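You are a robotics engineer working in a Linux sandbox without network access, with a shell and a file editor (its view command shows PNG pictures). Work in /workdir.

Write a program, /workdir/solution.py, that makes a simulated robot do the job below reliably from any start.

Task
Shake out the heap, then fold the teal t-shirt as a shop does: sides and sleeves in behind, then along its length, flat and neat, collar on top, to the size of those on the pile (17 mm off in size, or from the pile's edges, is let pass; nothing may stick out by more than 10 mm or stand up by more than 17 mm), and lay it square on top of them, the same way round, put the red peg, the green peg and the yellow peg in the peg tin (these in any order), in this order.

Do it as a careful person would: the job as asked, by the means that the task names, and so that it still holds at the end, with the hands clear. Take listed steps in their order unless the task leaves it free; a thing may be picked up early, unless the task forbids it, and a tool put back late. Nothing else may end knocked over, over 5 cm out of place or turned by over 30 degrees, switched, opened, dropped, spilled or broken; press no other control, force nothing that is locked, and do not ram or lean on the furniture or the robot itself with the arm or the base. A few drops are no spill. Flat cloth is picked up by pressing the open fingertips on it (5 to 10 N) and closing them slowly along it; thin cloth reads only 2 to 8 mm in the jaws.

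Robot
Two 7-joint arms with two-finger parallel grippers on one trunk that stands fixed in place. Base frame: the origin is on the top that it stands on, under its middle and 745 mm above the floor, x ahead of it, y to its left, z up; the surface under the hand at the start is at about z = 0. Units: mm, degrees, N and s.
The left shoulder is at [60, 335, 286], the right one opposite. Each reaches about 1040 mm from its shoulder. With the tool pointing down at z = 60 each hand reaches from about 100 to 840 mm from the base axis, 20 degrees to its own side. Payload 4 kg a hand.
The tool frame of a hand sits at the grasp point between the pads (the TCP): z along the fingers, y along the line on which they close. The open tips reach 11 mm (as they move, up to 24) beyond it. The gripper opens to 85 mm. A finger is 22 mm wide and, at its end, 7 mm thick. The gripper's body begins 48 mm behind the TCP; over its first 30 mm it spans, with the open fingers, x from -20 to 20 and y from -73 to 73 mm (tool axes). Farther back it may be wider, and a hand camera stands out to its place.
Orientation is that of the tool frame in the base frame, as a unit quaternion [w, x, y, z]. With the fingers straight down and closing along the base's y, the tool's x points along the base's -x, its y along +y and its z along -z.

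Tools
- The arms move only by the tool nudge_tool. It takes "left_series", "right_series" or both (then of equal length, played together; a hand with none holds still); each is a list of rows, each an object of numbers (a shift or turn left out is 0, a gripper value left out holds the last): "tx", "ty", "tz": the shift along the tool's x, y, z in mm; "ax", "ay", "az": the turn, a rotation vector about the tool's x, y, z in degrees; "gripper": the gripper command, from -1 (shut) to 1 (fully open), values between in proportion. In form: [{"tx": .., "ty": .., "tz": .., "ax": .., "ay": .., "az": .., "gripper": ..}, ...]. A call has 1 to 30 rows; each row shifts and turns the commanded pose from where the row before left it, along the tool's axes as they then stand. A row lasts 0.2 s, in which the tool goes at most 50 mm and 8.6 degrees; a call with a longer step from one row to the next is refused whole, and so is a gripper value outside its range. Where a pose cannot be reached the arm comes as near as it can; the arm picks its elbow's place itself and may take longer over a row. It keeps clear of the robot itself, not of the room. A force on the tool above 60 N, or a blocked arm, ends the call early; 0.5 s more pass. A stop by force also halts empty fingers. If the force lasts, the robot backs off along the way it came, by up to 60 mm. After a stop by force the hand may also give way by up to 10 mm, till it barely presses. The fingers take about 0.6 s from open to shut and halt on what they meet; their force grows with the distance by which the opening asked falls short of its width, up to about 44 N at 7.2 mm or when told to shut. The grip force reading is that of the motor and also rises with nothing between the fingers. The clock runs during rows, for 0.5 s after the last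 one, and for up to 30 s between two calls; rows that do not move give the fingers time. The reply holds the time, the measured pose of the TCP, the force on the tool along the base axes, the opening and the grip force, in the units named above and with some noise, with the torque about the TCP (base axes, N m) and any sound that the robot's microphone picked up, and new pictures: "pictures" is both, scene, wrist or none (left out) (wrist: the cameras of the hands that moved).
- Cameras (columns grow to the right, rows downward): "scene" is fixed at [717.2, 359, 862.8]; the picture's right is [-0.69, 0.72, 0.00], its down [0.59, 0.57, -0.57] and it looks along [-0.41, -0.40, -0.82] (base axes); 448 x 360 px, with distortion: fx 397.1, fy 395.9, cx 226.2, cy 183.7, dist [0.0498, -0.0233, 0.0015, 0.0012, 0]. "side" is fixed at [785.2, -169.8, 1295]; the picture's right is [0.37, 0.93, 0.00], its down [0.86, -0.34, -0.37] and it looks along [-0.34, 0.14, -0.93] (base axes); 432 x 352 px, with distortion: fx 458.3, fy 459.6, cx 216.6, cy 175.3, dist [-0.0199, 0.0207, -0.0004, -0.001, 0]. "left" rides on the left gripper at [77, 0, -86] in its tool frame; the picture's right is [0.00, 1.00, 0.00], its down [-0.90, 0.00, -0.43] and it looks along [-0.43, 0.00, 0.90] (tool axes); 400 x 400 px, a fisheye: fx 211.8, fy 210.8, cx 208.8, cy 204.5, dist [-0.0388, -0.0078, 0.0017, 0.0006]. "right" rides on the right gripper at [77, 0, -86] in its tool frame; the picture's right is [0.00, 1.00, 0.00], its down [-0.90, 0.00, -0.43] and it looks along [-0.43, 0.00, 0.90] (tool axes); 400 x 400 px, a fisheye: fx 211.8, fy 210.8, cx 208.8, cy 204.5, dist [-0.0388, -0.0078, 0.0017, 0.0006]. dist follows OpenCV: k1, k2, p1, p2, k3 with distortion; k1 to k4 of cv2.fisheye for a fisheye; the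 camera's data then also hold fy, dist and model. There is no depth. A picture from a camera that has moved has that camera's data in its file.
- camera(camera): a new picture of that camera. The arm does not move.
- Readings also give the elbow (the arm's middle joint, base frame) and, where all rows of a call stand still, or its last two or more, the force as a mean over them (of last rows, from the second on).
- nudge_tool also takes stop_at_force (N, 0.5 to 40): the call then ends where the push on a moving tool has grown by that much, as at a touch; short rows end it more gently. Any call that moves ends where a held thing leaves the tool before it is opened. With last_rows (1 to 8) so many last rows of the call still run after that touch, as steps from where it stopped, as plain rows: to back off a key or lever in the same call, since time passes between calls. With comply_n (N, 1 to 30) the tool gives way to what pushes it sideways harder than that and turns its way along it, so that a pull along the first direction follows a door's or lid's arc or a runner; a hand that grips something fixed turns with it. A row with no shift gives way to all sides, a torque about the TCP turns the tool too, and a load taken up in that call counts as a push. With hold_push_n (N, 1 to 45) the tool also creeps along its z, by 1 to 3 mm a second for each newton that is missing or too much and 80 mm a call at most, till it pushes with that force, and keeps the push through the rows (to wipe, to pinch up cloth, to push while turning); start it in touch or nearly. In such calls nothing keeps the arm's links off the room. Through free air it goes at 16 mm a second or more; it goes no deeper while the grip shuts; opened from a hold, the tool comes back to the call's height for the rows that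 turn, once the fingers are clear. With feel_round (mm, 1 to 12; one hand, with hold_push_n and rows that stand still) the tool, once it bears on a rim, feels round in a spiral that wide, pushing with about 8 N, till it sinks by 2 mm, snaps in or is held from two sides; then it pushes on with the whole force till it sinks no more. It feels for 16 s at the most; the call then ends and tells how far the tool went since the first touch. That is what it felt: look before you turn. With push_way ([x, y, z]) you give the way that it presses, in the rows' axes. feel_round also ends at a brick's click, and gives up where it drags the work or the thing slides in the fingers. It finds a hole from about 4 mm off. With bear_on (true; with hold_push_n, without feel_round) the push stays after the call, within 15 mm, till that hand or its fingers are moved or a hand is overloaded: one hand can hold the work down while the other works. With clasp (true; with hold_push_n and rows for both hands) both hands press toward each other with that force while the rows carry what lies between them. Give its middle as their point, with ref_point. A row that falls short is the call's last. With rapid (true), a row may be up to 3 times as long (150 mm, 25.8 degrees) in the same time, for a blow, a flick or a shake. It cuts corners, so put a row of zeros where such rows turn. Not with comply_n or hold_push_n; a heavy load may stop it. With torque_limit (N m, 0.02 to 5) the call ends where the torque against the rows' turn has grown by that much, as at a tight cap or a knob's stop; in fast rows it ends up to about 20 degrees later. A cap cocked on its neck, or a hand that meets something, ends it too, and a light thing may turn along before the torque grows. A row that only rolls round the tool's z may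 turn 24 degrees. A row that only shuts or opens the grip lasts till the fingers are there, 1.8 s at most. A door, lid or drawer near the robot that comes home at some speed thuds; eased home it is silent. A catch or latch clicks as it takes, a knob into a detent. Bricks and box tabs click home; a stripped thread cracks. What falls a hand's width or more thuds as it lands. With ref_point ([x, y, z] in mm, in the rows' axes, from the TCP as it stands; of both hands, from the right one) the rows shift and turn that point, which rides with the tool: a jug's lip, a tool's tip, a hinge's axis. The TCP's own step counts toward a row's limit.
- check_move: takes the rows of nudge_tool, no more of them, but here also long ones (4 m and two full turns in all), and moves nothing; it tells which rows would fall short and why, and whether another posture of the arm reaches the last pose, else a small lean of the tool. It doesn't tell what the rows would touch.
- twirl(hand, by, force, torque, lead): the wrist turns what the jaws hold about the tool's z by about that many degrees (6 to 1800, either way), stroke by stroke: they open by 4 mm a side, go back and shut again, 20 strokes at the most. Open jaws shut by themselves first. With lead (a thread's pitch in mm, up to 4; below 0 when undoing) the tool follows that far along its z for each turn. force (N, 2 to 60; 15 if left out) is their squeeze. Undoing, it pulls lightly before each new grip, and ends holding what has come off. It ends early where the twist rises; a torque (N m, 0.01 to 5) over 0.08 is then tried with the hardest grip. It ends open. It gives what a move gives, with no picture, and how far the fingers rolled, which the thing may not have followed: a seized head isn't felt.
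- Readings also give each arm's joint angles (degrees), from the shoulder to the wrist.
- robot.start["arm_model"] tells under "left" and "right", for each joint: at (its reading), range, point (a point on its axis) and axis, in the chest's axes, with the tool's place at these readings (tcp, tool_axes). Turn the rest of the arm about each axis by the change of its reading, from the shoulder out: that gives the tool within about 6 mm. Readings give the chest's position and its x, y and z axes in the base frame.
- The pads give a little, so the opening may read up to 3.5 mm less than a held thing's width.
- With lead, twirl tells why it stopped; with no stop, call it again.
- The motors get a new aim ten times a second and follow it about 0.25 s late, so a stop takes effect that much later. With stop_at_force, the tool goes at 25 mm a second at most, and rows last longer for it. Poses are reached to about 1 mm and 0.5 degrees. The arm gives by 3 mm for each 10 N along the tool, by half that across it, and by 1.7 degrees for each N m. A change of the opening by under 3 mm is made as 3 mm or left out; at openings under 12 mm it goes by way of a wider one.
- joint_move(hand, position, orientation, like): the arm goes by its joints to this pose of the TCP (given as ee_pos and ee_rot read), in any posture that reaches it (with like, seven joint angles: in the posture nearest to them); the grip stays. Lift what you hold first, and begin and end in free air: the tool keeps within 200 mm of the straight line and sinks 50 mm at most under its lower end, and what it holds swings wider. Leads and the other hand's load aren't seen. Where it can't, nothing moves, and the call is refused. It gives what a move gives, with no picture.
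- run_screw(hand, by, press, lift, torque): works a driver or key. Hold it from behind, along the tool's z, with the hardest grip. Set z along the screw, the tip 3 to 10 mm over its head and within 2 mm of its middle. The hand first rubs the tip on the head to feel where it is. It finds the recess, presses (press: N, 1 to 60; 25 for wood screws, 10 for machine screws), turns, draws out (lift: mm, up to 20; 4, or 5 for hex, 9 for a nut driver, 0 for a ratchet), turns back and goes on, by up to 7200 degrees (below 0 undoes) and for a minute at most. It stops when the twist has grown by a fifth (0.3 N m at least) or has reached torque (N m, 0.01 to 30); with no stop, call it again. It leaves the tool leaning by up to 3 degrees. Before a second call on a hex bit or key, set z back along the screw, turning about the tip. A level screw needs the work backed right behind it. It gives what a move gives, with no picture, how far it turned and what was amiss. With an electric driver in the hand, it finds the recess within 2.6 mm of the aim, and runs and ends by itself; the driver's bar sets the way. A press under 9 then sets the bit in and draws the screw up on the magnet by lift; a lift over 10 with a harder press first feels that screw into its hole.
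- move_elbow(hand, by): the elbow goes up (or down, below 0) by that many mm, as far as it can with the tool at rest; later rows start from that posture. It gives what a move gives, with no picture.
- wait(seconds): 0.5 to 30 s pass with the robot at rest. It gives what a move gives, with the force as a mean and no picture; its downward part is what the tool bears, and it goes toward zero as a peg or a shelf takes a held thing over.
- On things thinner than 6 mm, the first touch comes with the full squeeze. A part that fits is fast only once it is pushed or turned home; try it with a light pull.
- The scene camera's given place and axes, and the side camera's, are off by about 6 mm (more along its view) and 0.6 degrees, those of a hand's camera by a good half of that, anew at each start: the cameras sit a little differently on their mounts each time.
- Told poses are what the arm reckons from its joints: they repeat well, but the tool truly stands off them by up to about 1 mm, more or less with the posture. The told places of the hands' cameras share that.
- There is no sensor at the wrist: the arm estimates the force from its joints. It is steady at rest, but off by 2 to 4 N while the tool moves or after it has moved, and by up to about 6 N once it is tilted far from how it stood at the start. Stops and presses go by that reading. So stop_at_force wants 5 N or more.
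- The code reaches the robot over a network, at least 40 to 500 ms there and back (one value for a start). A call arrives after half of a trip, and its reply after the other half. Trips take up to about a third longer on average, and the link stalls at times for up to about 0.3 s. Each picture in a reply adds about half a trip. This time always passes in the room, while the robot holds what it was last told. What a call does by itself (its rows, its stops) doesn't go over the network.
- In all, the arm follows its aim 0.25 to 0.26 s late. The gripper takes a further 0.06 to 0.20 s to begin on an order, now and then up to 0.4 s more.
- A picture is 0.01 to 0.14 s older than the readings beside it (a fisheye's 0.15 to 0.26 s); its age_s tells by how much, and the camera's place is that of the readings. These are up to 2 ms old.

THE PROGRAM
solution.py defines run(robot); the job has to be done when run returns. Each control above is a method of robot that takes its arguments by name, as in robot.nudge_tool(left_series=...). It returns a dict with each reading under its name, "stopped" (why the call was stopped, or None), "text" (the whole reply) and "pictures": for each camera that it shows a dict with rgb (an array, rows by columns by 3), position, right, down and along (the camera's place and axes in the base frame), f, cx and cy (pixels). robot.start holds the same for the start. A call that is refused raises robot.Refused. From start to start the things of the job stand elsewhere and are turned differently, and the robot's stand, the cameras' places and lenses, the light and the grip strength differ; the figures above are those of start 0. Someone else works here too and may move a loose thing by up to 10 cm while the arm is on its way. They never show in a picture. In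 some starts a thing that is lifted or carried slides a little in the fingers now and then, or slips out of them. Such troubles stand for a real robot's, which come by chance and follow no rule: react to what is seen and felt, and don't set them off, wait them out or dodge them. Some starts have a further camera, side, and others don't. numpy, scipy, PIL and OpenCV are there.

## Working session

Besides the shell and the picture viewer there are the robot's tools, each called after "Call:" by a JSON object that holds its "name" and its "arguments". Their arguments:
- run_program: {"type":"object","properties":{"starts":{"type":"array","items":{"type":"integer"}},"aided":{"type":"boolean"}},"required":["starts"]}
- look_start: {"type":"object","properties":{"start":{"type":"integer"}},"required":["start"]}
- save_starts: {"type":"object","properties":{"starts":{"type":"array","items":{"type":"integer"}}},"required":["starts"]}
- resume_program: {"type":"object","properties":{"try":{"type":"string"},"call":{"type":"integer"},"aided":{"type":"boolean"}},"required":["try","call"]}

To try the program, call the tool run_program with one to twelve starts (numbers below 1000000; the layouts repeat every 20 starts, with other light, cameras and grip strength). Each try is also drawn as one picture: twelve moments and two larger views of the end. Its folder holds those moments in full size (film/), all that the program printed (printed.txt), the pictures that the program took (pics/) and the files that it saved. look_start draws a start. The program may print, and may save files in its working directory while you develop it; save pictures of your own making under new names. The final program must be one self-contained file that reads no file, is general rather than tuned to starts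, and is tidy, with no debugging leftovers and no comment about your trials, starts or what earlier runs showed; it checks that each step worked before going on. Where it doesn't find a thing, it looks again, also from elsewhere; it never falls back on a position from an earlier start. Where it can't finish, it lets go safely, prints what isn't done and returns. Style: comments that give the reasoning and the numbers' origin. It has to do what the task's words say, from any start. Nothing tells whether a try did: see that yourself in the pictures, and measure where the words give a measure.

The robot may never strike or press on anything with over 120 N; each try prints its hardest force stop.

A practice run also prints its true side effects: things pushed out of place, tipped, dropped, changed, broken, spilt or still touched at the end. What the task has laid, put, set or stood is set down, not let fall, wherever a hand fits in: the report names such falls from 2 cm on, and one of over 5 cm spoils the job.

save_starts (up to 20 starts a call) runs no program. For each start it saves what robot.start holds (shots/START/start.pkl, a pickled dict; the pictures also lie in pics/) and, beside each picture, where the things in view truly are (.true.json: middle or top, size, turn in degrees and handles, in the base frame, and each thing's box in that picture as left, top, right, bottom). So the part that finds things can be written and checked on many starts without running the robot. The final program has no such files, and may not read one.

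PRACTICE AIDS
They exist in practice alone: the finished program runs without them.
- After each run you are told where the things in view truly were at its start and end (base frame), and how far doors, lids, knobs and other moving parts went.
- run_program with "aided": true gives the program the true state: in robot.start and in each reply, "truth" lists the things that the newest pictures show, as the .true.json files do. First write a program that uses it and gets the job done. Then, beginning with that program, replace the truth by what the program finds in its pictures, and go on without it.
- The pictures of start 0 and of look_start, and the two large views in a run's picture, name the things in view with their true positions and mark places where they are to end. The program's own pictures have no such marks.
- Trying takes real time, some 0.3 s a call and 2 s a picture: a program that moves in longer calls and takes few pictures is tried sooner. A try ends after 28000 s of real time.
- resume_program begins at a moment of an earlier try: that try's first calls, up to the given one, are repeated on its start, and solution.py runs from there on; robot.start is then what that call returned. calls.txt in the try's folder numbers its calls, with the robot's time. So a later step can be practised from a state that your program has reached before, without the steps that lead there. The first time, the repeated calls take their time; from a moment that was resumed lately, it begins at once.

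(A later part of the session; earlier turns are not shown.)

Call:
{"name": "run_program", "arguments": {"starts": [0,7,8,10,11,12,15,18], "aided": true}}

```text
start 0: the program ran to its end; ended at 128 s after 71 calls; force stops 0; side effects: none; picture: runs/006_start0/film.png
truly, at the start (base frame, mm): teal t-shirt middle [410.0, 243.0, 35.0], its own corners (two of the hem, then the upper outer ends) [[417.0, 287.0, 1.0], [437.0, 237.0, 2.0], [420.0, 127.0, 1.0], [352.0, 282.0, 1.0]], the middle of its top edge [409.0, 213.0, 56.0], 18% lying open; red peg middle [557.0, -136.0, 16.0], turned 173.0 degrees; peg tin top [576.0, -224.0, 13.0], turned -176.0 degrees; green peg middle [584.0, -85.0, 16.0], turned 5.0 degrees; yellow peg middle [585.0, -21.0, 16.0], turned 154.0 degrees; folded pink t-shirt middle [295.0, -103.0, 40.0], turned 72.0 degrees; folded yellow t-shirt middle [289.0, -94.0, 19.0], turned 70.0 degrees; peg board middle [570.0, -139.0, 5.0], turned 94.0 degrees; peg tin middle [576.0, -224.0, 27.0], turned -176.0 degrees; linen board middle [290.0, -98.0, 5.0], turned 71.0 degrees
truly, at the end (base frame, mm): teal t-shirt middle [410.0, 243.0, 35.0], its own corners (two of the hem, then the upper outer ends) [[417.0, 287.0, 1.0], [437.0, 237.0, 2.0], [420.0, 127.0, 1.0], [352.0, 282.0, 1.0]], the middle of its top edge [409.0, 213.0, 56.0], 18% lying open; red peg middle [577.0, -189.0, 20.0], turned -175.0 degrees; peg tin top [576.0, -221.0, 13.0], turned -175.0 degrees; green peg middle [577.0, -216.0, 20.0], turned 5.0 degrees; yellow peg middle [580.0, -243.0, 20.0], turned -177.0 degrees; washing tray middle [236.0, 571.0, 30.0], turned 165.0 degrees; peg tin middle [576.0, -221.0, 27.0], turned -175.0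 degrees
real 210

start 7: the program ran to its end; ended at 131 s after 73 calls; force stops 0; side effects: none; picture: runs/006_start7/film.png
truly, at the start (base frame, mm): teal t-shirt middle [460.0, 193.0, 35.0], its own corners (two of the hem, then the upper outer ends) [[467.0, 237.0, 1.0], [487.0, 187.0, 2.0], [469.0, 77.0, 1.0], [402.0, 233.0, 1.0]], the middle of its top edge [459.0, 163.0, 56.0], 18% lying open; red peg middle [663.0, -146.0, 7.0], turned -93.0 degrees; peg tin top [588.0, -266.0, 13.0], turned -175.0 degrees; green peg middle [576.0, -122.0, 16.0], turned -178.0 degrees; yellow peg middle [593.0, -4.0, 7.0], turned 7.0 degrees; folded pink t-shirt middle [342.0, -104.0, 40.0], turned 94.0 degrees; folded yellow t-shirt middle [329.0, -99.0, 19.0], turned 91.0 degrees; linen board middle [335.0, -101.0, 5.0], turned 93.0 degrees; peg board middle [581.0, -181.0, 5.0], turned 95.0 degrees; peg tin middle [588.0, -266.0, 27.0], turned -175.0 degrees
truly, at the end (base frame, mm): teal t-shirt middle [460.0, 193.0, 35.0], its own corners (two of the hem, then the upper outer ends) [[467.0, 237.0, 1.0], [487.0, 187.0, 2.0], [469.0, 77.0, 1.0], [402.0, 233.0, 1.0]], the middle of its top edge [459.0, 163.0, 56.0], 18% lying open; red peg middle [591.0, -293.0, 20.0], turned -175.0 degrees; peg tin top [588.0, -263.0, 13.0], turned -175.0 degrees; green peg middle [588.0, -234.0, 20.0], turned -175.0 degrees; yellow peg middle [589.0, -260.0, 20.0], turned 6.0 degrees; washing tray middle [271.0, 548.0, 30.0], turned -179.0 degrees; peg tin middle [588.0, -263.0, 27.0], turned -175.0 degrees; peg board middle [581.0, -181.0, 5.0], turned 95.0 degrees; folded pink t-shirt middle [342.0, -104.0, 40.0], turned 94.0 degrees
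real 199

start 8: the program ran to its end; ended at 118 s after 65 calls; force stops 0; side effects: none; picture: runs/006_start8/film.png
truly, at the start (base frame, mm): teal t-shirt middle [413.0, -61.0, 32.0], its own corners (two of the hem, then the upper outer ends) [[334.0, -65.0, 1.0], [406.0, -56.0, 1.0], [462.0, -159.0, 1.0], [358.0, 16.0, 1.0]], the middle of its top edge [497.0, -83.0, 5.0], 21% lying open; red peg middle [552.0, -447.0, 16.0], turned -176.0 degrees; peg tin top [547.0, -538.0, 13.0], turned 180.0 degrees; green peg middle [548.0, -393.0, 16.0], turned 177.0 degrees; yellow peg middle [525.0, -317.0, 16.0], turned -53.0 degrees; peg tin middle [547.0, -538.0, 27.0], turned 180.0 degrees; peg board middle [547.0, -453.0, 5.0], turned 90.0 degrees; folded pink t-shirt middle [328.0, -352.0, 40.0], turned 89.0 degrees; folded yellow t-shirt middle [318.0, -342.0, 19.0], turned 86.0 degrees; linen board middle [321.0, -349.0, 5.0], turned 87.0 degrees
truly, at the end (base frame, mm): teal t-shirt middle [413.0, -61.0, 32.0], its own corners (two of the hem, then the upper outer ends) [[334.0, -65.0, 1.0], [406.0, -56.0, 1.0], [462.0, -159.0, 1.0], [358.0, 16.0, 1.0]], the middle of its top edge [497.0, -83.0, 5.0], 21% lying open; red peg middle [549.0, -505.0, 20.0], turned 180.0 degrees; peg tin top [547.0, -540.0, 13.0], turned 180.0 degrees; green peg middle [546.0, -543.0, 20.0], turned 180.0 degrees; yellow peg middle [550.0, -570.0, 20.0], turned 0.0 degrees; folded pink t-shirt middle [328.0, -352.0, 40.0], turned 89.0 degrees; folded yellow t-shirt middle [318.0, -342.0, 19.0], turned 86.0 degrees; linen board middle [321.0, -349.0, 5.0], turned 87.0 degrees; peg tin middle [547.0, -540.0, 27.0], turned 180.0 degrees; peg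 board middle [548.0, -453.0, 5.0], turned 90.0 degrees; washing tray middle [284.0, 256.0, 30.0], turned 175.0 degrees
real 180

start 10: the program ran to its end; ended at 124 s after 65 calls; force stops 0; side effects: none; picture: runs/006_start10/film.png
truly, at the start (base frame, mm): teal t-shirt middle [463.0, -61.0, 32.0], its own corners (two of the hem, then the upper outer ends) [[384.0, -65.0, 1.0], [456.0, -56.0, 1.0], [512.0, -159.0, 1.0], [408.0, 16.0, 1.0]], the middle of its top edge [547.0, -83.0, 5.0], 21% lying open; red peg middle [608.0, -442.0, 16.0], turned -172.0 degrees; peg tin top [611.0, -519.0, 13.0], turned 7.0 degrees; green peg middle [705.0, -354.0, 7.0], turned -86.0 degrees; yellow peg middle [618.0, -306.0, 16.0], turned 100.0 degrees; folded pink t-shirt middle [349.0, -452.0, 40.0], turned 112.0 degrees; folded yellow t-shirt middle [337.0, -449.0, 19.0], turned 109.0 degrees; linen board middle [342.0, -451.0, 5.0], turned 111.0 degrees
truly, at the end (base frame, mm): teal t-shirt middle [463.0, -61.0, 32.0], its own corners (two of the hem, then the upper outer ends) [[384.0, -65.0, 1.0], [456.0, -56.0, 1.0], [512.0, -159.0, 1.0], [408.0, 16.0, 1.0]], the middle of its top edge [547.0, -83.0, 5.0], 21% lying open; red peg middle [614.0, -507.0, 20.0], turned -174.0 degrees; peg tin top [612.0, -524.0, 13.0], turned 7.0 degrees; green peg middle [613.0, -526.0, 20.0], turned -174.0 degrees; yellow peg middle [622.0, -546.0, 20.0], turned -172.0 degrees; folded pink t-shirt middle [349.0, -452.0, 40.0], turned 112.0 degrees; folded yellow t-shirt middle [337.0, -449.0, 19.0], turned 109.0 degrees; linen board middle [342.0, -451.0, 5.0], turned 111.0 degrees; washing tray middle [322.0, 271.0, 30.0], turned 172.0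 degrees; peg tin middle [612.0, -524.0, 27.0], turned 7.0 degrees; peg board middle [605.0, -448.0, 5.0], turned 94.0 degrees
real 182

start 11: the program ran to its end; ended at 137 s after 75 calls; force stops 0; side effects: none; picture: runs/006_start11/film.png
truly, at the start (base frame, mm): teal t-shirt middle [463.0, -11.0, 32.0], its own corners (two of the hem, then the upper outer ends) [[384.0, -16.0, 1.0], [456.0, -7.0, 1.0], [512.0, -109.0, 1.0], [408.0, 66.0, 1.0]], the middle of its top edge [547.0, -33.0, 5.0], 21% lying open; red peg middle [613.0, -385.0, 16.0], turned -174.0 degrees; peg tin top [613.0, -476.0, 13.0], turned -178.0 degrees; green peg middle [660.0, -336.0, 16.0], turned -14.0 degrees; yellow peg middle [631.0, -235.0, 7.0], turned -178.0 degrees; peg tin middle [613.0, -476.0, 27.0], turned -178.0 degrees; peg board middle [609.0, -391.0, 5.0], turned 92.0 degrees; folded pink t-shirt middle [334.0, -352.0, 40.0], turned 119.0 degrees; folded yellow t-shirt middle [322.0, -347.0, 19.0], turned 116.0 degrees; linen board middle [326.0, -352.0, 5.0], turned 117.0 degrees
truly, at the end (base frame, mm): teal t-shirt middle [463.0, -11.0, 32.0], its own corners (two of the hem, then the upper outer ends) [[384.0, -16.0, 1.0], [456.0, -7.0, 1.0], [512.0, -109.0, 1.0], [408.0, 66.0, 1.0]], the middle of its top edge [547.0, -33.0, 5.0], 21% lying open; red peg middle [611.0, -455.0, 20.0], turned -177.0 degrees; peg tin top [613.0, -476.0, 13.0], turned -177.0 degrees; green peg middle [613.0, -498.0, 20.0], turned 3.0 degrees; yellow peg middle [614.0, -476.0, 20.0], turned -177.0 degrees; folded pink t-shirt middle [334.0, -352.0, 40.0], turned 119.0 degrees; folded yellow t-shirt middle [322.0, -347.0, 19.0], turned 116.0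 degrees; linen board middle [326.0, -352.0, 5.0], turned 117.0 degrees; washing tray middle [286.0, 327.0, 30.0], turned -170.0 degrees; peg tin middle [613.0, -476.0, 27.0], turned -177.0 degrees; peg board middle [609.0, -391.0, 5.0], turned 92.0 degrees
real 212

start 12: the program ran to its end; ended at 130 s after 66 calls; force stops 0; side effects: none; picture: runs/006_start12/film.png
truly, at the start (base frame, mm): teal t-shirt middle [460.0, -57.0, 35.0], its own corners (two of the hem, then the upper outer ends) [[467.0, -13.0, 1.0], [487.0, -63.0, 2.0], [469.0, -173.0, 1.0], [402.0, -17.0, 1.0]], the middle of its top edge [459.0, -87.0, 56.0], 18% lying open; red peg middle [611.0, -421.0, 16.0], turned -172.0 degrees; peg tin top [614.0, -512.0, 13.0], turned -176.0 degrees; green peg middle [622.0, -371.0, 16.0], turned -158.0 degrees; yellow peg middle [596.0, -313.0, 16.0], turned 4.0 degrees; folded pink t-shirt middle [335.0, -477.0, 40.0], turned 119.0 degrees; folded yellow t-shirt middle [323.0, -472.0, 19.0], turned 117.0 degrees; linen board middle [328.0, -477.0, 5.0], turned 118.0 degrees; peg tin middle [614.0, -512.0, 27.0], turned -176.0 degrees; peg board middle [608.0, -427.0, 5.0], turned 94.0 degrees
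truly, at the end (base frame, mm): teal t-shirt middle [460.0, -57.0, 35.0], its own corners (two of the hem, then the upper outer ends) [[467.0, -13.0, 1.0], [487.0, -63.0, 2.0], [469.0, -173.0, 1.0], [402.0, -17.0, 1.0]], the middle of its top edge [459.0, -87.0, 56.0], 18% lying open; red peg middle [613.0, -483.0, 20.0], turned -174.0 degrees; peg tin top [614.0, -510.0, 13.0], turned -175.0 degrees; green peg middle [615.0, -510.0, 20.0], turned -175.0 degrees; yellow peg middle [617.0, -539.0, 20.0], turned 5.0 degrees; folded pink t-shirt middle [335.0, -477.0, 40.0], turned 119.0 degrees; folded yellow t-shirt middle [323.0, -472.0, 19.0], turned 117.0 degrees; linen board middle [328.0, -477.0, 5.0], turned 118.0 degrees; washing tray middle [319.0, 277.0, 30.0], turned -169.0 degrees; peg tin middle [614.0, -510.0, 27.0], turned -175.0 degrees; peg board middle [608.0, -427.0, 5.0], turned 94.0 degrees
real 188

start 15: the program ran to its end; ended at 113 s after 65 calls; force stops 0; side effects: none; picture: runs/006_start15/film.png
truly, at the start (base frame, mm): teal t-shirt middle [460.0, -7.0, 35.0], its own corners (two of the hem, then the upper outer ends) [[467.0, 37.0, 1.0], [487.0, -13.0, 2.0], [469.0, -123.0, 1.0], [402.0, 32.0, 1.0]], the middle of its top edge [459.0, -37.0, 56.0], 18% lying open; red peg middle [562.0, -405.0, 16.0], turned 15.0 degrees; peg tin top [614.0, -478.0, 13.0], turned -176.0 degrees; green peg middle [568.0, -362.0, 16.0], turned 2.0 degrees; yellow peg middle [635.0, -257.0, 16.0], turned 125.0 degrees; folded pink t-shirt middle [348.0, -373.0, 40.0], turned 88.0 degrees; folded yellow t-shirt middle [338.0, -363.0, 19.0], turned 86.0 degrees; peg tin middle [614.0, -478.0, 27.0], turned -176.0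 degrees; linen board middle [342.0, -369.0, 5.0], turned 87.0 degrees; peg board middle [608.0, -394.0, 5.0], turned 94.0 degrees
truly, at the end (base frame, mm): teal t-shirt middle [460.0, -7.0, 35.0], its own corners (two of the hem, then the upper outer ends) [[467.0, 37.0, 1.0], [487.0, -13.0, 2.0], [469.0, -123.0, 1.0], [402.0, 32.0, 1.0]], the middle of its top edge [459.0, -37.0, 56.0], 18% lying open; red peg middle [614.0, -466.0, 20.0], turned 5.0 degrees; peg tin top [615.0, -485.0, 13.0], turned -175.0 degrees; green peg middle [615.0, -487.0, 20.0], turned 5.0 degrees; yellow peg middle [619.0, -509.0, 20.0], turned -177.0 degrees; folded pink t-shirt middle [348.0, -373.0, 40.0], turned 88.0 degrees; folded yellow t-shirt middle [338.0, -363.0, 19.0], turned 86.0 degrees; linen board middle [342.0, -369.0, 5.0], turned 87.0 degrees; washing tray middle [302.0, 339.0, 30.0], turned -172.0 degrees; peg tin middle [615.0, -485.0, 27.0], turned -175.0 degrees; peg board middle [608.0, -394.0, 5.0], turned 94.0 degrees
real 164

start 18: the program ran to its end; ended at 134 s after 65 calls; force stops 0; side effects: none; picture: runs/006_start18/film.png
truly, at the start (base frame, mm): teal t-shirt middle [407.0, -79.0, 32.0], its own corners (two of the hem, then the upper outer ends) [[486.0, -75.0, 1.0], [414.0, -84.0, 1.0], [358.0, 19.0, 1.0], [462.0, -156.0, 1.0]], the middle of its top edge [323.0, -57.0, 5.0], 21% lying open; red peg middle [622.0, -398.0, 16.0], turned 3.0 degrees; peg tin top [507.0, -486.0, 13.0], turned 91.0 degrees; green peg middle [557.0, -360.0, 16.0], turned 177.0 degrees; yellow peg middle [604.0, -307.0, 16.0], turned 17.0 degrees; peg tin middle [507.0, -486.0, 27.0], turned 91.0 degrees; folded pink t-shirt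 middle [298.0, -416.0, 40.0], turned 98.0 degrees; folded yellow t-shirt middle [285.0, -416.0, 19.0], turned 96.0 degrees; peg board middle [557.0, -420.0, 5.0], turned 90.0 degrees; linen board middle [291.0, -414.0, 5.0], turned 97.0 degrees
truly, at the end (base frame, mm): teal t-shirt middle [407.0, -79.0, 32.0], its own corners (two of the hem, then the upper outer ends) [[486.0, -75.0, 1.0], [414.0, -84.0, 1.0], [358.0, 19.0, 1.0], [462.0, -156.0, 1.0]], the middle of its top edge [323.0, -57.0, 5.0], 21% lying open; red peg middle [537.0, -487.0, 20.0], turned 91.0 degrees; peg tin top [510.0, -485.0, 13.0], turned 90.0 degrees; green peg middle [509.0, -487.0, 20.0], turned 90.0 degrees; yellow peg middle [485.0, -476.0, 20.0], turned 88.0 degrees; folded pink t-shirt middle [298.0, -416.0, 40.0], turned 98.0 degrees; peg tin middle [510.0, -485.0, 27.0], turned 90.0 degrees; folded yellow t-shirt middle [285.0, -416.0, 19.0], turned 96.0 degrees; linen board middle [291.0, -414.0, 5.0], turned 97.0 degrees; peg board middle [557.0, -420.0, 5.0], turned 90.0 degrees; washing tray middle [290.0, 288.0, 30.0], turned -174.0 degrees
real 204
```

Call:
{"name": "run_program", "arguments": {"starts": [2,13], "aided": true}}

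```text
start 2: the program ran to its end; ended at 130 s after 71 calls; force stops 0; side effects: none; picture: runs/007_start2/film.png
truly, at the start (base frame, mm): teal t-shirt middle [457.0, -29.0, 32.0], its own corners (two of the hem, then the upper outer ends) [[536.0, -25.0, 1.0], [464.0, -34.0, 1.0], [408.0, 69.0, 1.0], [512.0, -106.0, 1.0]], the middle of its top edge [373.0, -7.0, 5.0], 21% lying open; red peg middle [611.0, -417.0, 16.0], turned 167.0 degrees; peg tin top [602.0, -492.0, 13.0], turned 174.0 degrees; green peg middle [610.0, -367.0, 16.0], turned 12.0 degrees; yellow peg middle [619.0, -293.0, 16.0], turned -6.0 degrees; folded pink t-shirt middle [338.0, -288.0, 40.0], turned 106.0 degrees; peg tin middle [602.0, -492.0, 27.0], turned 174.0 degrees; folded yellow t-shirt middle [325.0, -289.0, 19.0], turned 104.0 degrees; linen board middle [331.0, -287.0, 5.0], turned 105.0 degrees; peg board middle [611.0, -407.0, 5.0], turned 84.0 degrees
truly, at the end (base frame, mm): teal t-shirt middle [457.0, -29.0, 32.0], its own corners (two of the hem, then the upper outer ends) [[536.0, -25.0, 1.0], [464.0, -34.0, 1.0], [408.0, 69.0, 1.0], [512.0, -106.0, 1.0]], the middle of its top edge [373.0, -7.0, 5.0], 21% lying open; red peg middle [602.0, -477.0, 20.0], turned 174.0 degrees; peg tin top [602.0, -497.0, 13.0], turned 174.0 degrees; green peg middle [598.0, -522.0, 20.0], turned -6.0 degrees; yellow peg middle [600.0, -499.0, 20.0], turned -6.0 degrees; washing tray middle [360.0, 347.0, 30.0], turned 180.0 degrees; folded pink t-shirt middle [338.0, -288.0, 40.0], turned 106.0 degrees; folded yellow t-shirt middle [325.0, -289.0, 19.0], turned 104.0 degrees; peg tin middle [602.0, -497.0, 27.0], turned 174.0 degrees; linen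 board middle [331.0, -287.0, 5.0], turned 105.0 degrees; peg board middle [611.0, -407.0, 5.0], turned 84.0 degrees
real 238

start 13: the program ran to its end; ended at 114 s after 67 calls; force stops 0; side effects: none; picture: runs/007_start13/film.png
truly, at the start (base frame, mm): teal t-shirt middle [460.0, -7.0, 35.0], its own corners (two of the hem, then the upper outer ends) [[467.0, 37.0, 1.0], [487.0, -13.0, 2.0], [469.0, -123.0, 1.0], [402.0, 32.0, 1.0]], the middle of its top edge [459.0, -37.0, 56.0], 18% lying open; red peg middle [701.0, -330.0, 7.0], turned -88.0 degrees; peg tin top [612.0, -452.0, 13.0], turned -177.0 degrees; green peg middle [557.0, -310.0, 16.0], turned -164.0 degrees; yellow peg middle [643.0, -236.0, 16.0], turned 168.0 degrees; folded pink t-shirt middle [356.0, -364.0, 40.0], turned 100.0 degrees; folded yellow t-shirt middle [343.0, -364.0, 19.0], turned 98.0 degrees; linen board middle [349.0, -362.0, 5.0], turned 99.0 degrees; peg board middle [608.0, -367.0, 5.0], turned 93.0 degrees; peg tin middle [612.0, -452.0, 27.0], turned -177.0 degrees; washing tray middle [322.0, 340.0, 30.0], turned 168.0 degrees
truly, at the end (base frame, mm): teal t-shirt middle [460.0, -7.0, 35.0], its own corners (two of the hem, then the upper outer ends) [[467.0, 37.0, 1.0], [487.0, -13.0, 2.0], [469.0, -123.0, 1.0], [402.0, 32.0, 1.0]], the middle of its top edge [459.0, -37.0, 56.0], 18% lying open; red peg middle [609.0, -433.0, 20.0], turned -178.0 degrees; peg tin top [610.0, -457.0, 13.0], turned -178.0 degrees; green peg middle [612.0, -451.0, 20.0], turned -177.0 degrees; yellow peg middle [615.0, -479.0, 20.0], turned -178.0 degrees; folded pink t-shirt middle [356.0, -364.0, 40.0], turned 100.0 degrees; folded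 yellow t-shirt middle [343.0, -364.0, 19.0], turned 98.0 degrees; linen board middle [349.0, -362.0, 5.0], turned 99.0 degrees; washing tray middle [322.0, 340.0, 30.0], turned 168.0 degrees; peg tin middle [610.0, -457.0, 27.0], turned -178.0 degrees; peg board middle [607.0, -372.0, 5.0], turned 92.0 degrees
real 214
```

```bash
cd /workdir; grep -h wall runs/006_start0/log.txt runs/007_start2/log.txt; grep -h 'DRY swap-90 90 -90' runs/006_start0/log.txt runs/006_start12/log.txt | cut -c1-700; for s in 006_start{0,7,8,10,11,12,15,18} 007_start{2,13}; do echo "== $s $(grep '^lane' runs/$s/log.txt)"; grep DRY runs/$s/log.txt | grep -i 'short\|reach' | grep -v 'all rows\|every row' | cut -c5-190 | head -3; done | head -50
```

```text
wall 1798314603.3355901
wall 1798314812.9575815
wall 1798314900.033171
wall 1798315137.686597
DRY swap-90 90 -90 {'stopped': None, 'text': 'every row is in reach', 'every row is in reach': '', 'pictures': {}}
DRY swap-90 90 -90 {'stopped': None, 'text': 'every row is in reach', 'every row is in reach': '', 'pictures': {}}
== 006_start0 lane [220. 237.] 0.0
side1 near=left cost921 lean10 left hand would fall short: row 2 (row 2: the arm would meet the other arm; short by 123.0 mm and 7.0 degrees; another posture of the arm reaches the last 
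side1 near=left cost921 lean40 left hand would fall short: row 2 (row 2: the arm would meet the other arm; short by 123.0 mm and 7.0 degrees; another posture of the arm reaches the last 
side1 near=right cost46 lean10 left hand would fall short: row 4 (row 4: the arm would meet the other arm; short by 12.0 mm and 1.0 degrees; another posture of the arm reaches the last p
== 006_start7 lane [270. 210.] 6.0
side1 near=left cost851 lean10 left hand would fall short: row 2 (row 2: the arm would meet the other arm; short by 116.0 mm and 5.0 degrees; another posture of the arm reaches the last 
side1 near=left cost851 lean40 left hand would fall short: row 2, 12 (row 2: the arm would meet the other arm; short by 116.0 mm and 5.0 degrees; another posture of the arm reaches the l
side-1 near=right cost0 lean40 right hand would fall short: row 12 (row 12: joint 6 at its end (1 is at the shoulder); short by 11.0 mm and 1.0 degrees; no clear posture reaches the last
== 006_start8 lane [225. -54.] 0.0
== 006_start10 lane [265. -57.] 0.0
== 006_start11 lane [260. -21.] 6.0
== 006_start12 lane [270. -78.] 3.0
== 006_start15 lane [270. -21.] 0.0
== 006_start18 lane [210. -63.] 3.0
== 007_start2 lane [270.  27.] 0.0
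== 007_start13 lane [270.   0.] 0.0
```

```bash
cd /workdir; ls; ls src dev runs | head -120; wc -l src/*.py; cat src/a_geometry.py src/b_arms.py
```

```text
dev
old
pics
runs
shots
solution.py
src
start0
view
dev:
build.sh
cam0.py
e1.py
e2.py
e3.py
e4.py
e5.py
fake.py
fin.py
harness.py
lays.py
lg.sh
lib0.py
mont.py
reach.py
rows.py
sheet.py

runs:
002_start3
003_start1
003_start2
003_start3
003_start4
003_start5
003_start6
004_start0
004_start1
004_start12
004_start14
004_start2
004_start3
004_start4
004_start5
004_start6
004_start7
004_start8
004_start9
005_start0
005_start1
005_start12
005_start14
005_start2
005_start3
005_start4
005_start5
005_start6
005_start7
005_start8
005_start9
006_start0
006_start10
006_start11
006_start12
006_start15
006_start18
006_start7
006_start8
007_start13
007_start2

src:
a_geometry.py
b_arms.py
c_vision.py
d_table.py
e_cloth.py
f_open.py
g_fold.py
h_pegs.py
i_job.py
  148 src/a_geometry.py
  144 src/b_arms.py
  279 src/c_vision.py
   57 src/d_table.py
  190 src/e_cloth.py
  238 src/f_open.py
  163 src/g_fold.py
  182 src/h_pegs.py
   18 src/i_job.py
 1419 total
import cv2
import numpy as np
from scipy import ndimage, optimize
from scipy.spatial.transform import Rotation

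HANDS = ('left', 'right')
SIDE = {'left': 1, 'right': -1}
SHOULDER = {hand: np.array([60.0, 335 * SIDE[hand], 286]) for hand in HANDS}
PEGS = ('red', 'green', 'yellow')

# The shirt as it measures when it lies open (mm, from the middle of its hem).
WIDTH = 316.0        # across the body
LENGTH = 422.0       # to the two points of the neck
NECK = 55.0          # from the middle line to each of them
SLOPE = 0.47         # fall of the shoulders beyond them


class Trouble(Exception):
    """A step did not work; the message says which."""


class Missed(Trouble):
    """A pinch took no cloth, so the shirt still lies as it did."""


# ---------------------------------------------------------------- geometry

def unit(v):
    v = np.asarray(v, float)
    return v / (np.linalg.norm(v) + 1e-9)


def way(degrees):
    return np.array([np.cos(np.radians(degrees)), np.sin(np.radians(degrees))])


def bearing(v):
    return float(np.degrees(np.arctan2(v[1], v[0])))


def wrap(degrees, period=360.0, middle=0.0):
    return (degrees - middle + period / 2) % period - period / 2 + middle


def turned(points, degrees):
    c, s = way(degrees)
    return np.asarray(points, float) @ np.array([[c, s], [-s, c]])


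def pose(xy, z, heading=0.0, lean=(0.0, 0.0)):
    """A hand pose as six numbers that can be blended linearly.

    heading is the side of the tool on which the camera sits (the jaws close
    across it); lean is the way and angle by which the fingers leave the
    vertical. Blending headings never winds the wrist through its limit.
    """
    return np.array([xy[0], xy[1], z, heading, lean[0], lean[1]], float)


def attitude(p):
    return (Rotation.from_rotvec([p[5], -p[4], 0], degrees=True)
            * Rotation.from_euler('xz', [180, p[3]], degrees=True))


def pointing(p):
    return attitude(p).apply([0, 0, 1])


def shifted(p, dx=0.0, dy=0.0, dz=0.0):
    return p + np.array([dx, dy, dz, 0, 0, 0])


def tip_reach(opening):
    """How far the fingertips stand beyond the TCP: they swing on 57 mm links,
    from the given 11 mm when open to 24 mm when shut."""
    return np.sqrt(57.15 ** 2 - (opening / 2 - 5.3) ** 2) - 32.4


def strain(hand, poses):
    """How far poses lie outside the arm's comfortable range (0 inside it).

    From the arm model: upper arm 421, forearm 314, wrist to TCP 310 mm. The
    elbow's limits keep the wrist 245 to 735 mm from the shoulder, the wrist
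    bends by 117 degrees at most, and it rolls by 175 either way.
    """
    poses = np.atleast_2d(poses)
    angle = np.linalg.norm(poses[:, 4:], axis=1, keepdims=True) + 1e-9
    tool = np.c_[poses[:, 4:] / angle * np.sin(np.radians(angle)), -np.cos(np.radians(angle))]
    span = poses[:, :3] - 310 * tool - SHOULDER[hand]
    length = np.linalg.norm(span, axis=1)
    along = span / length[:, None]
    up = [0, 0, 1] - along * along[:, 2:]
    up /= np.linalg.norm(up, axis=1, keepdims=True) + 1e-9
    a = np.clip((421 ** 2 - 314 ** 2 + length ** 2) / (2 * length), 0, 421)
    forearm = span - a[:, None] * along - np.sqrt(421 ** 2 - a ** 2)[:, None] * up
    bend = np.degrees(np.arccos(np.clip(
        (forearm * tool).sum(1) / np.linalg.norm(forearm, axis=1), -1, 1)))
    roll = abs(poses[:, 3] - np.degrees(np.arctan2(span[:, 1], span[:, 0])))
    return (np.maximum(0, length - 712) + np.maximum(0, 275 - length)
            + 3 * np.maximum(0, bend - 106) + 3 * np.maximum(0, roll - 150))


def eased(hand, p):
    """The pose with the least change of lean that the arm reaches well."""
    change = np.stack(np.meshgrid(*[np.arange(-60, 61, 3.0)] * 2), -1).reshape(-1, 2)
    poses = p + np.c_[np.zeros((len(change), 4)), change]
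    return poses[np.argmin(2 * strain(hand, poses) + np.linalg.norm(change, axis=1))]


def tip_pose(hand, xy, z, heading, lean=(0.0, 0.0)):
    """The pose, eased if need be, that has the shut fingertips at a place."""
    tip = np.r_[xy, z]
    p = pose(xy, z, heading, lean)
    p[:3] = tip - tip_reach(0) * pointing(p)
    p = eased(hand, p)
    p[:3] = tip - tip_reach(0) * pointing(p)
    return p


def tip_of(p):
    return p[:3] + tip_reach(0) * pointing(p)


# A hand as balls (x, y, z in its tool frame, radius): knuckles, body, wrist and camera.
BALLS = np.array([[0, 35, -45, 28], [0, -35, -45, 28], [0, 0, -110, 45], [0, 0, -180, 48], [0, 0, -250, 50],
                  [0, 0, -310, 55], [80, 25, -100, 32], [80, -25, -100, 32]], float)


def gap(p, q):
    """The room between two hands."""
    a, b = (r[:3] + attitude(r).apply(BALLS[:, :3]) for r in (p, q))
    return (np.linalg.norm(a[:, None] - b, axis=-1) - BALLS[:, 3:] - BALLS[:, 3]).min()


class Frame:
    """Axes on the table: u along the heading, v to the left of it."""

    def __init__(self, origin, heading):
        self.origin = np.asarray(origin, float)
        self.heading = float(heading)

    def at(self, u, v):
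        return self.origin + turned(np.stack(np.broadcast_arrays(u, v), -1), self.heading)

    def local(self, xy):
        return turned(np.asarray(xy)[..., :2] - self.origin, -self.heading)


# -------------------------------------------------------------------- arms

class Arms:
    """Turns lists of poses into rows, and keeps the latest readings."""

    def __init__(self, robot):
        self.robot = robot
        self.read = robot.start
        self.goal = {}
        self.aim = {}
        for hand in HANDS:
            # The last joint reads about minus the heading, which tells its winding.
            self.goal[hand] = pose((0, 0), 0, -self.joints(hand)[6])
            self.resync(hand)

    def position(self, hand):
        return np.array(self.read[hand + '_ee_pos'], float)

    def rotation(self, hand):
        w, x, y, z = self.read[hand + '_ee_rot']
        return Rotation.from_quat([x, y, z, w])

    def joints(self, hand):
        return self.read[hand + '_joint angles']

    def opening(self, hand):
        return self.read[hand + '_gripper_width']

    def force(self, hand):
        return np.array(self.read[hand + '_wrist_force'], float)

    def resync(self, hand):
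        """Take the measured pose as the one that the next rows start from."""
        position, rotation = self.position(hand), self.rotation(hand)
        self.aim[hand] = (position, rotation)
        tool = rotation.apply([0, 0, 1])
        lean = unit(tool[:2]) * np.degrees(np.arccos(np.clip(-tool[2], -1, 1)))
        upright = Rotation.from_rotvec([-lean[1], lean[0], 0], degrees=True) * rotation
        heading = wrap(bearing(upright.apply([1, 0, 0])), middle=self.goal[hand][3])
        self.goal[hand] = pose(position, position[2], heading, lean)

    def repose(self, hand, p):
        """Go to p by the joints, elbow up and the wrist mid-range; by rows
        where the robot finds no way for that."""
        x, y, z, w = attitude(p).as_quat()
        try:
            self.read = self.robot.joint_move(
                hand=hand, position=p[:3].tolist(), orientation=[w, x, y, z],
                like=[25, 25, 0, 95, 0, 65, 0])
            self.goal[hand] = p
            self.resync(hand)
        except self.robot.Refused:
            self.move({hand: [p]})

    def plan(self, legs, step, twist):
        """The waypoints, a row apart, of legs that are played together:
        {hand: [pose or (pose, opening[, least rows])]}."""
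        points = {hand: [(self.goal[hand], None)] for hand in legs}
        for i in range(max(map(len, legs.values()))):
            now = {}
            count = 1
            for hand, path in legs.items():
                start = points[hand][-1][0]
                leg = path[i] if i < len(path) else start
                p, opening, least = (leg + (1,))[:3] if isinstance(leg, tuple) else (leg, None, 1)
                turn = np.hypot(p[3] - start[3], np.linalg.norm(p[4:] - start[4:]))
                count = max(count, least, np.linalg.norm(p[:3] - start[:3]) / step, turn / twist)
                now[hand] = (start, p, opening)
            count = int(np.ceil(count))
            for hand, (start, p, opening) in now.items():
                points[hand] += [(start + (p - start) * k / count, opening) for k in range(1, count + 1)]
        return {hand: path[1:] for hand, path in points.items()}

    def series(self, points):
        """Waypoints as the tool's arguments: steps along the tool's own axes."""
        series = {}
        for hand, path in points.items():
            position, rotation = self.aim[hand]
            rows = series[hand + '_series'] = []
            for p, opening in path:
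                shift = rotation.inv().apply(p[:3] - position)
                turn = (rotation.inv() * attitude(p)).as_rotvec(degrees=True)
                position, rotation = p[:3], attitude(p)
                rows.append(dict(zip(('tx', 'ty', 'tz', 'ax', 'ay', 'az'), np.r_[shift, turn].round(3).tolist())))
                if opening is not None:
                    rows[-1]['gripper'] = float(np.clip(opening / 42.5 - 1, -1, 1))
        return series

    def reaches(self, legs):
        """Whether the arms could play these legs from where they are."""
        reply = self.robot.check_move(**self.series(self.plan(legs, 400, 60)))
        print('CHECK', {k: v for k, v in reply.items() if not k.startswith(('left_', 'right_', 'chest', 'truth', 'pictures'))})
        return 'short by' not in reply['text']

    def move(self, legs, step=46.0, loaded=False, pictures='none', **options):
        """Play legs together.

        Rows add to the commanded pose, not to the measured one. In free air
        the two agree, so the measured pose is taken over to shed drift; a
        loaded hand is bent away from its command, which is then kept. Falling
        short, or any stop but a touch that was asked for, is raised as Trouble.
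        """
        points = self.plan(legs, step, 7.5)
        total = len(next(iter(points.values())))
        for i in range(0, total, 30):
            part = {hand: path[i:i + 30] for hand, path in points.items()}
            self.read = self.robot.nudge_tool(**self.series(part), **options,
                                              pictures=pictures if i + 30 >= total else 'none')
            stopped = self.read['stopped']
            for hand, path in part.items():
                self.goal[hand] = path[-1][0]
                self.aim[hand] = (self.goal[hand][:3], attitude(self.goal[hand]))
            short = any(np.linalg.norm(self.position(hand) - self.goal[hand][:3]) > 12 for hand in legs)
            if stopped or short or not loaded:
                for hand in legs:
                    self.resync(hand)
            if stopped and 'stop_at_force' in options:
                break
            if stopped or short:
                raise Trouble('a move %s' % (stopped or 'fell short'))
        return self.read

    def insist(self, legs, **options):
        """A move that opens or shuts the jaws. The robot halts it when cloth
        shifts between them, so what is left of it is played again."""
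        for _ in range(2):
            try:
                return self.move(legs, **options)
            except Trouble:
                if 'left the tool' not in (self.read['stopped'] or ''):
                    raise
                done = min(np.argmin([np.linalg.norm((leg[0] if isinstance(leg, tuple) else leg)[:3]
                                                     - self.position(hand)) for leg in path])
                           for hand, path in legs.items())
                legs = {hand: path[done:] for hand, path in legs.items()}
        return self.move(legs, **options)

    def touch_down(self, hand, lowest):
        """Sink till the hand meets something, or its TCP is at the lowest height.
        At 12 mm a second the stop's delay adds 10 N; 6 N is above the reading's noise."""
        p = self.goal[hand]
        self.move({hand: [shifted(p, dz=lowest - p[2])]}, step=2.5, stop_at_force=6)
        return self.goal[hand]
```

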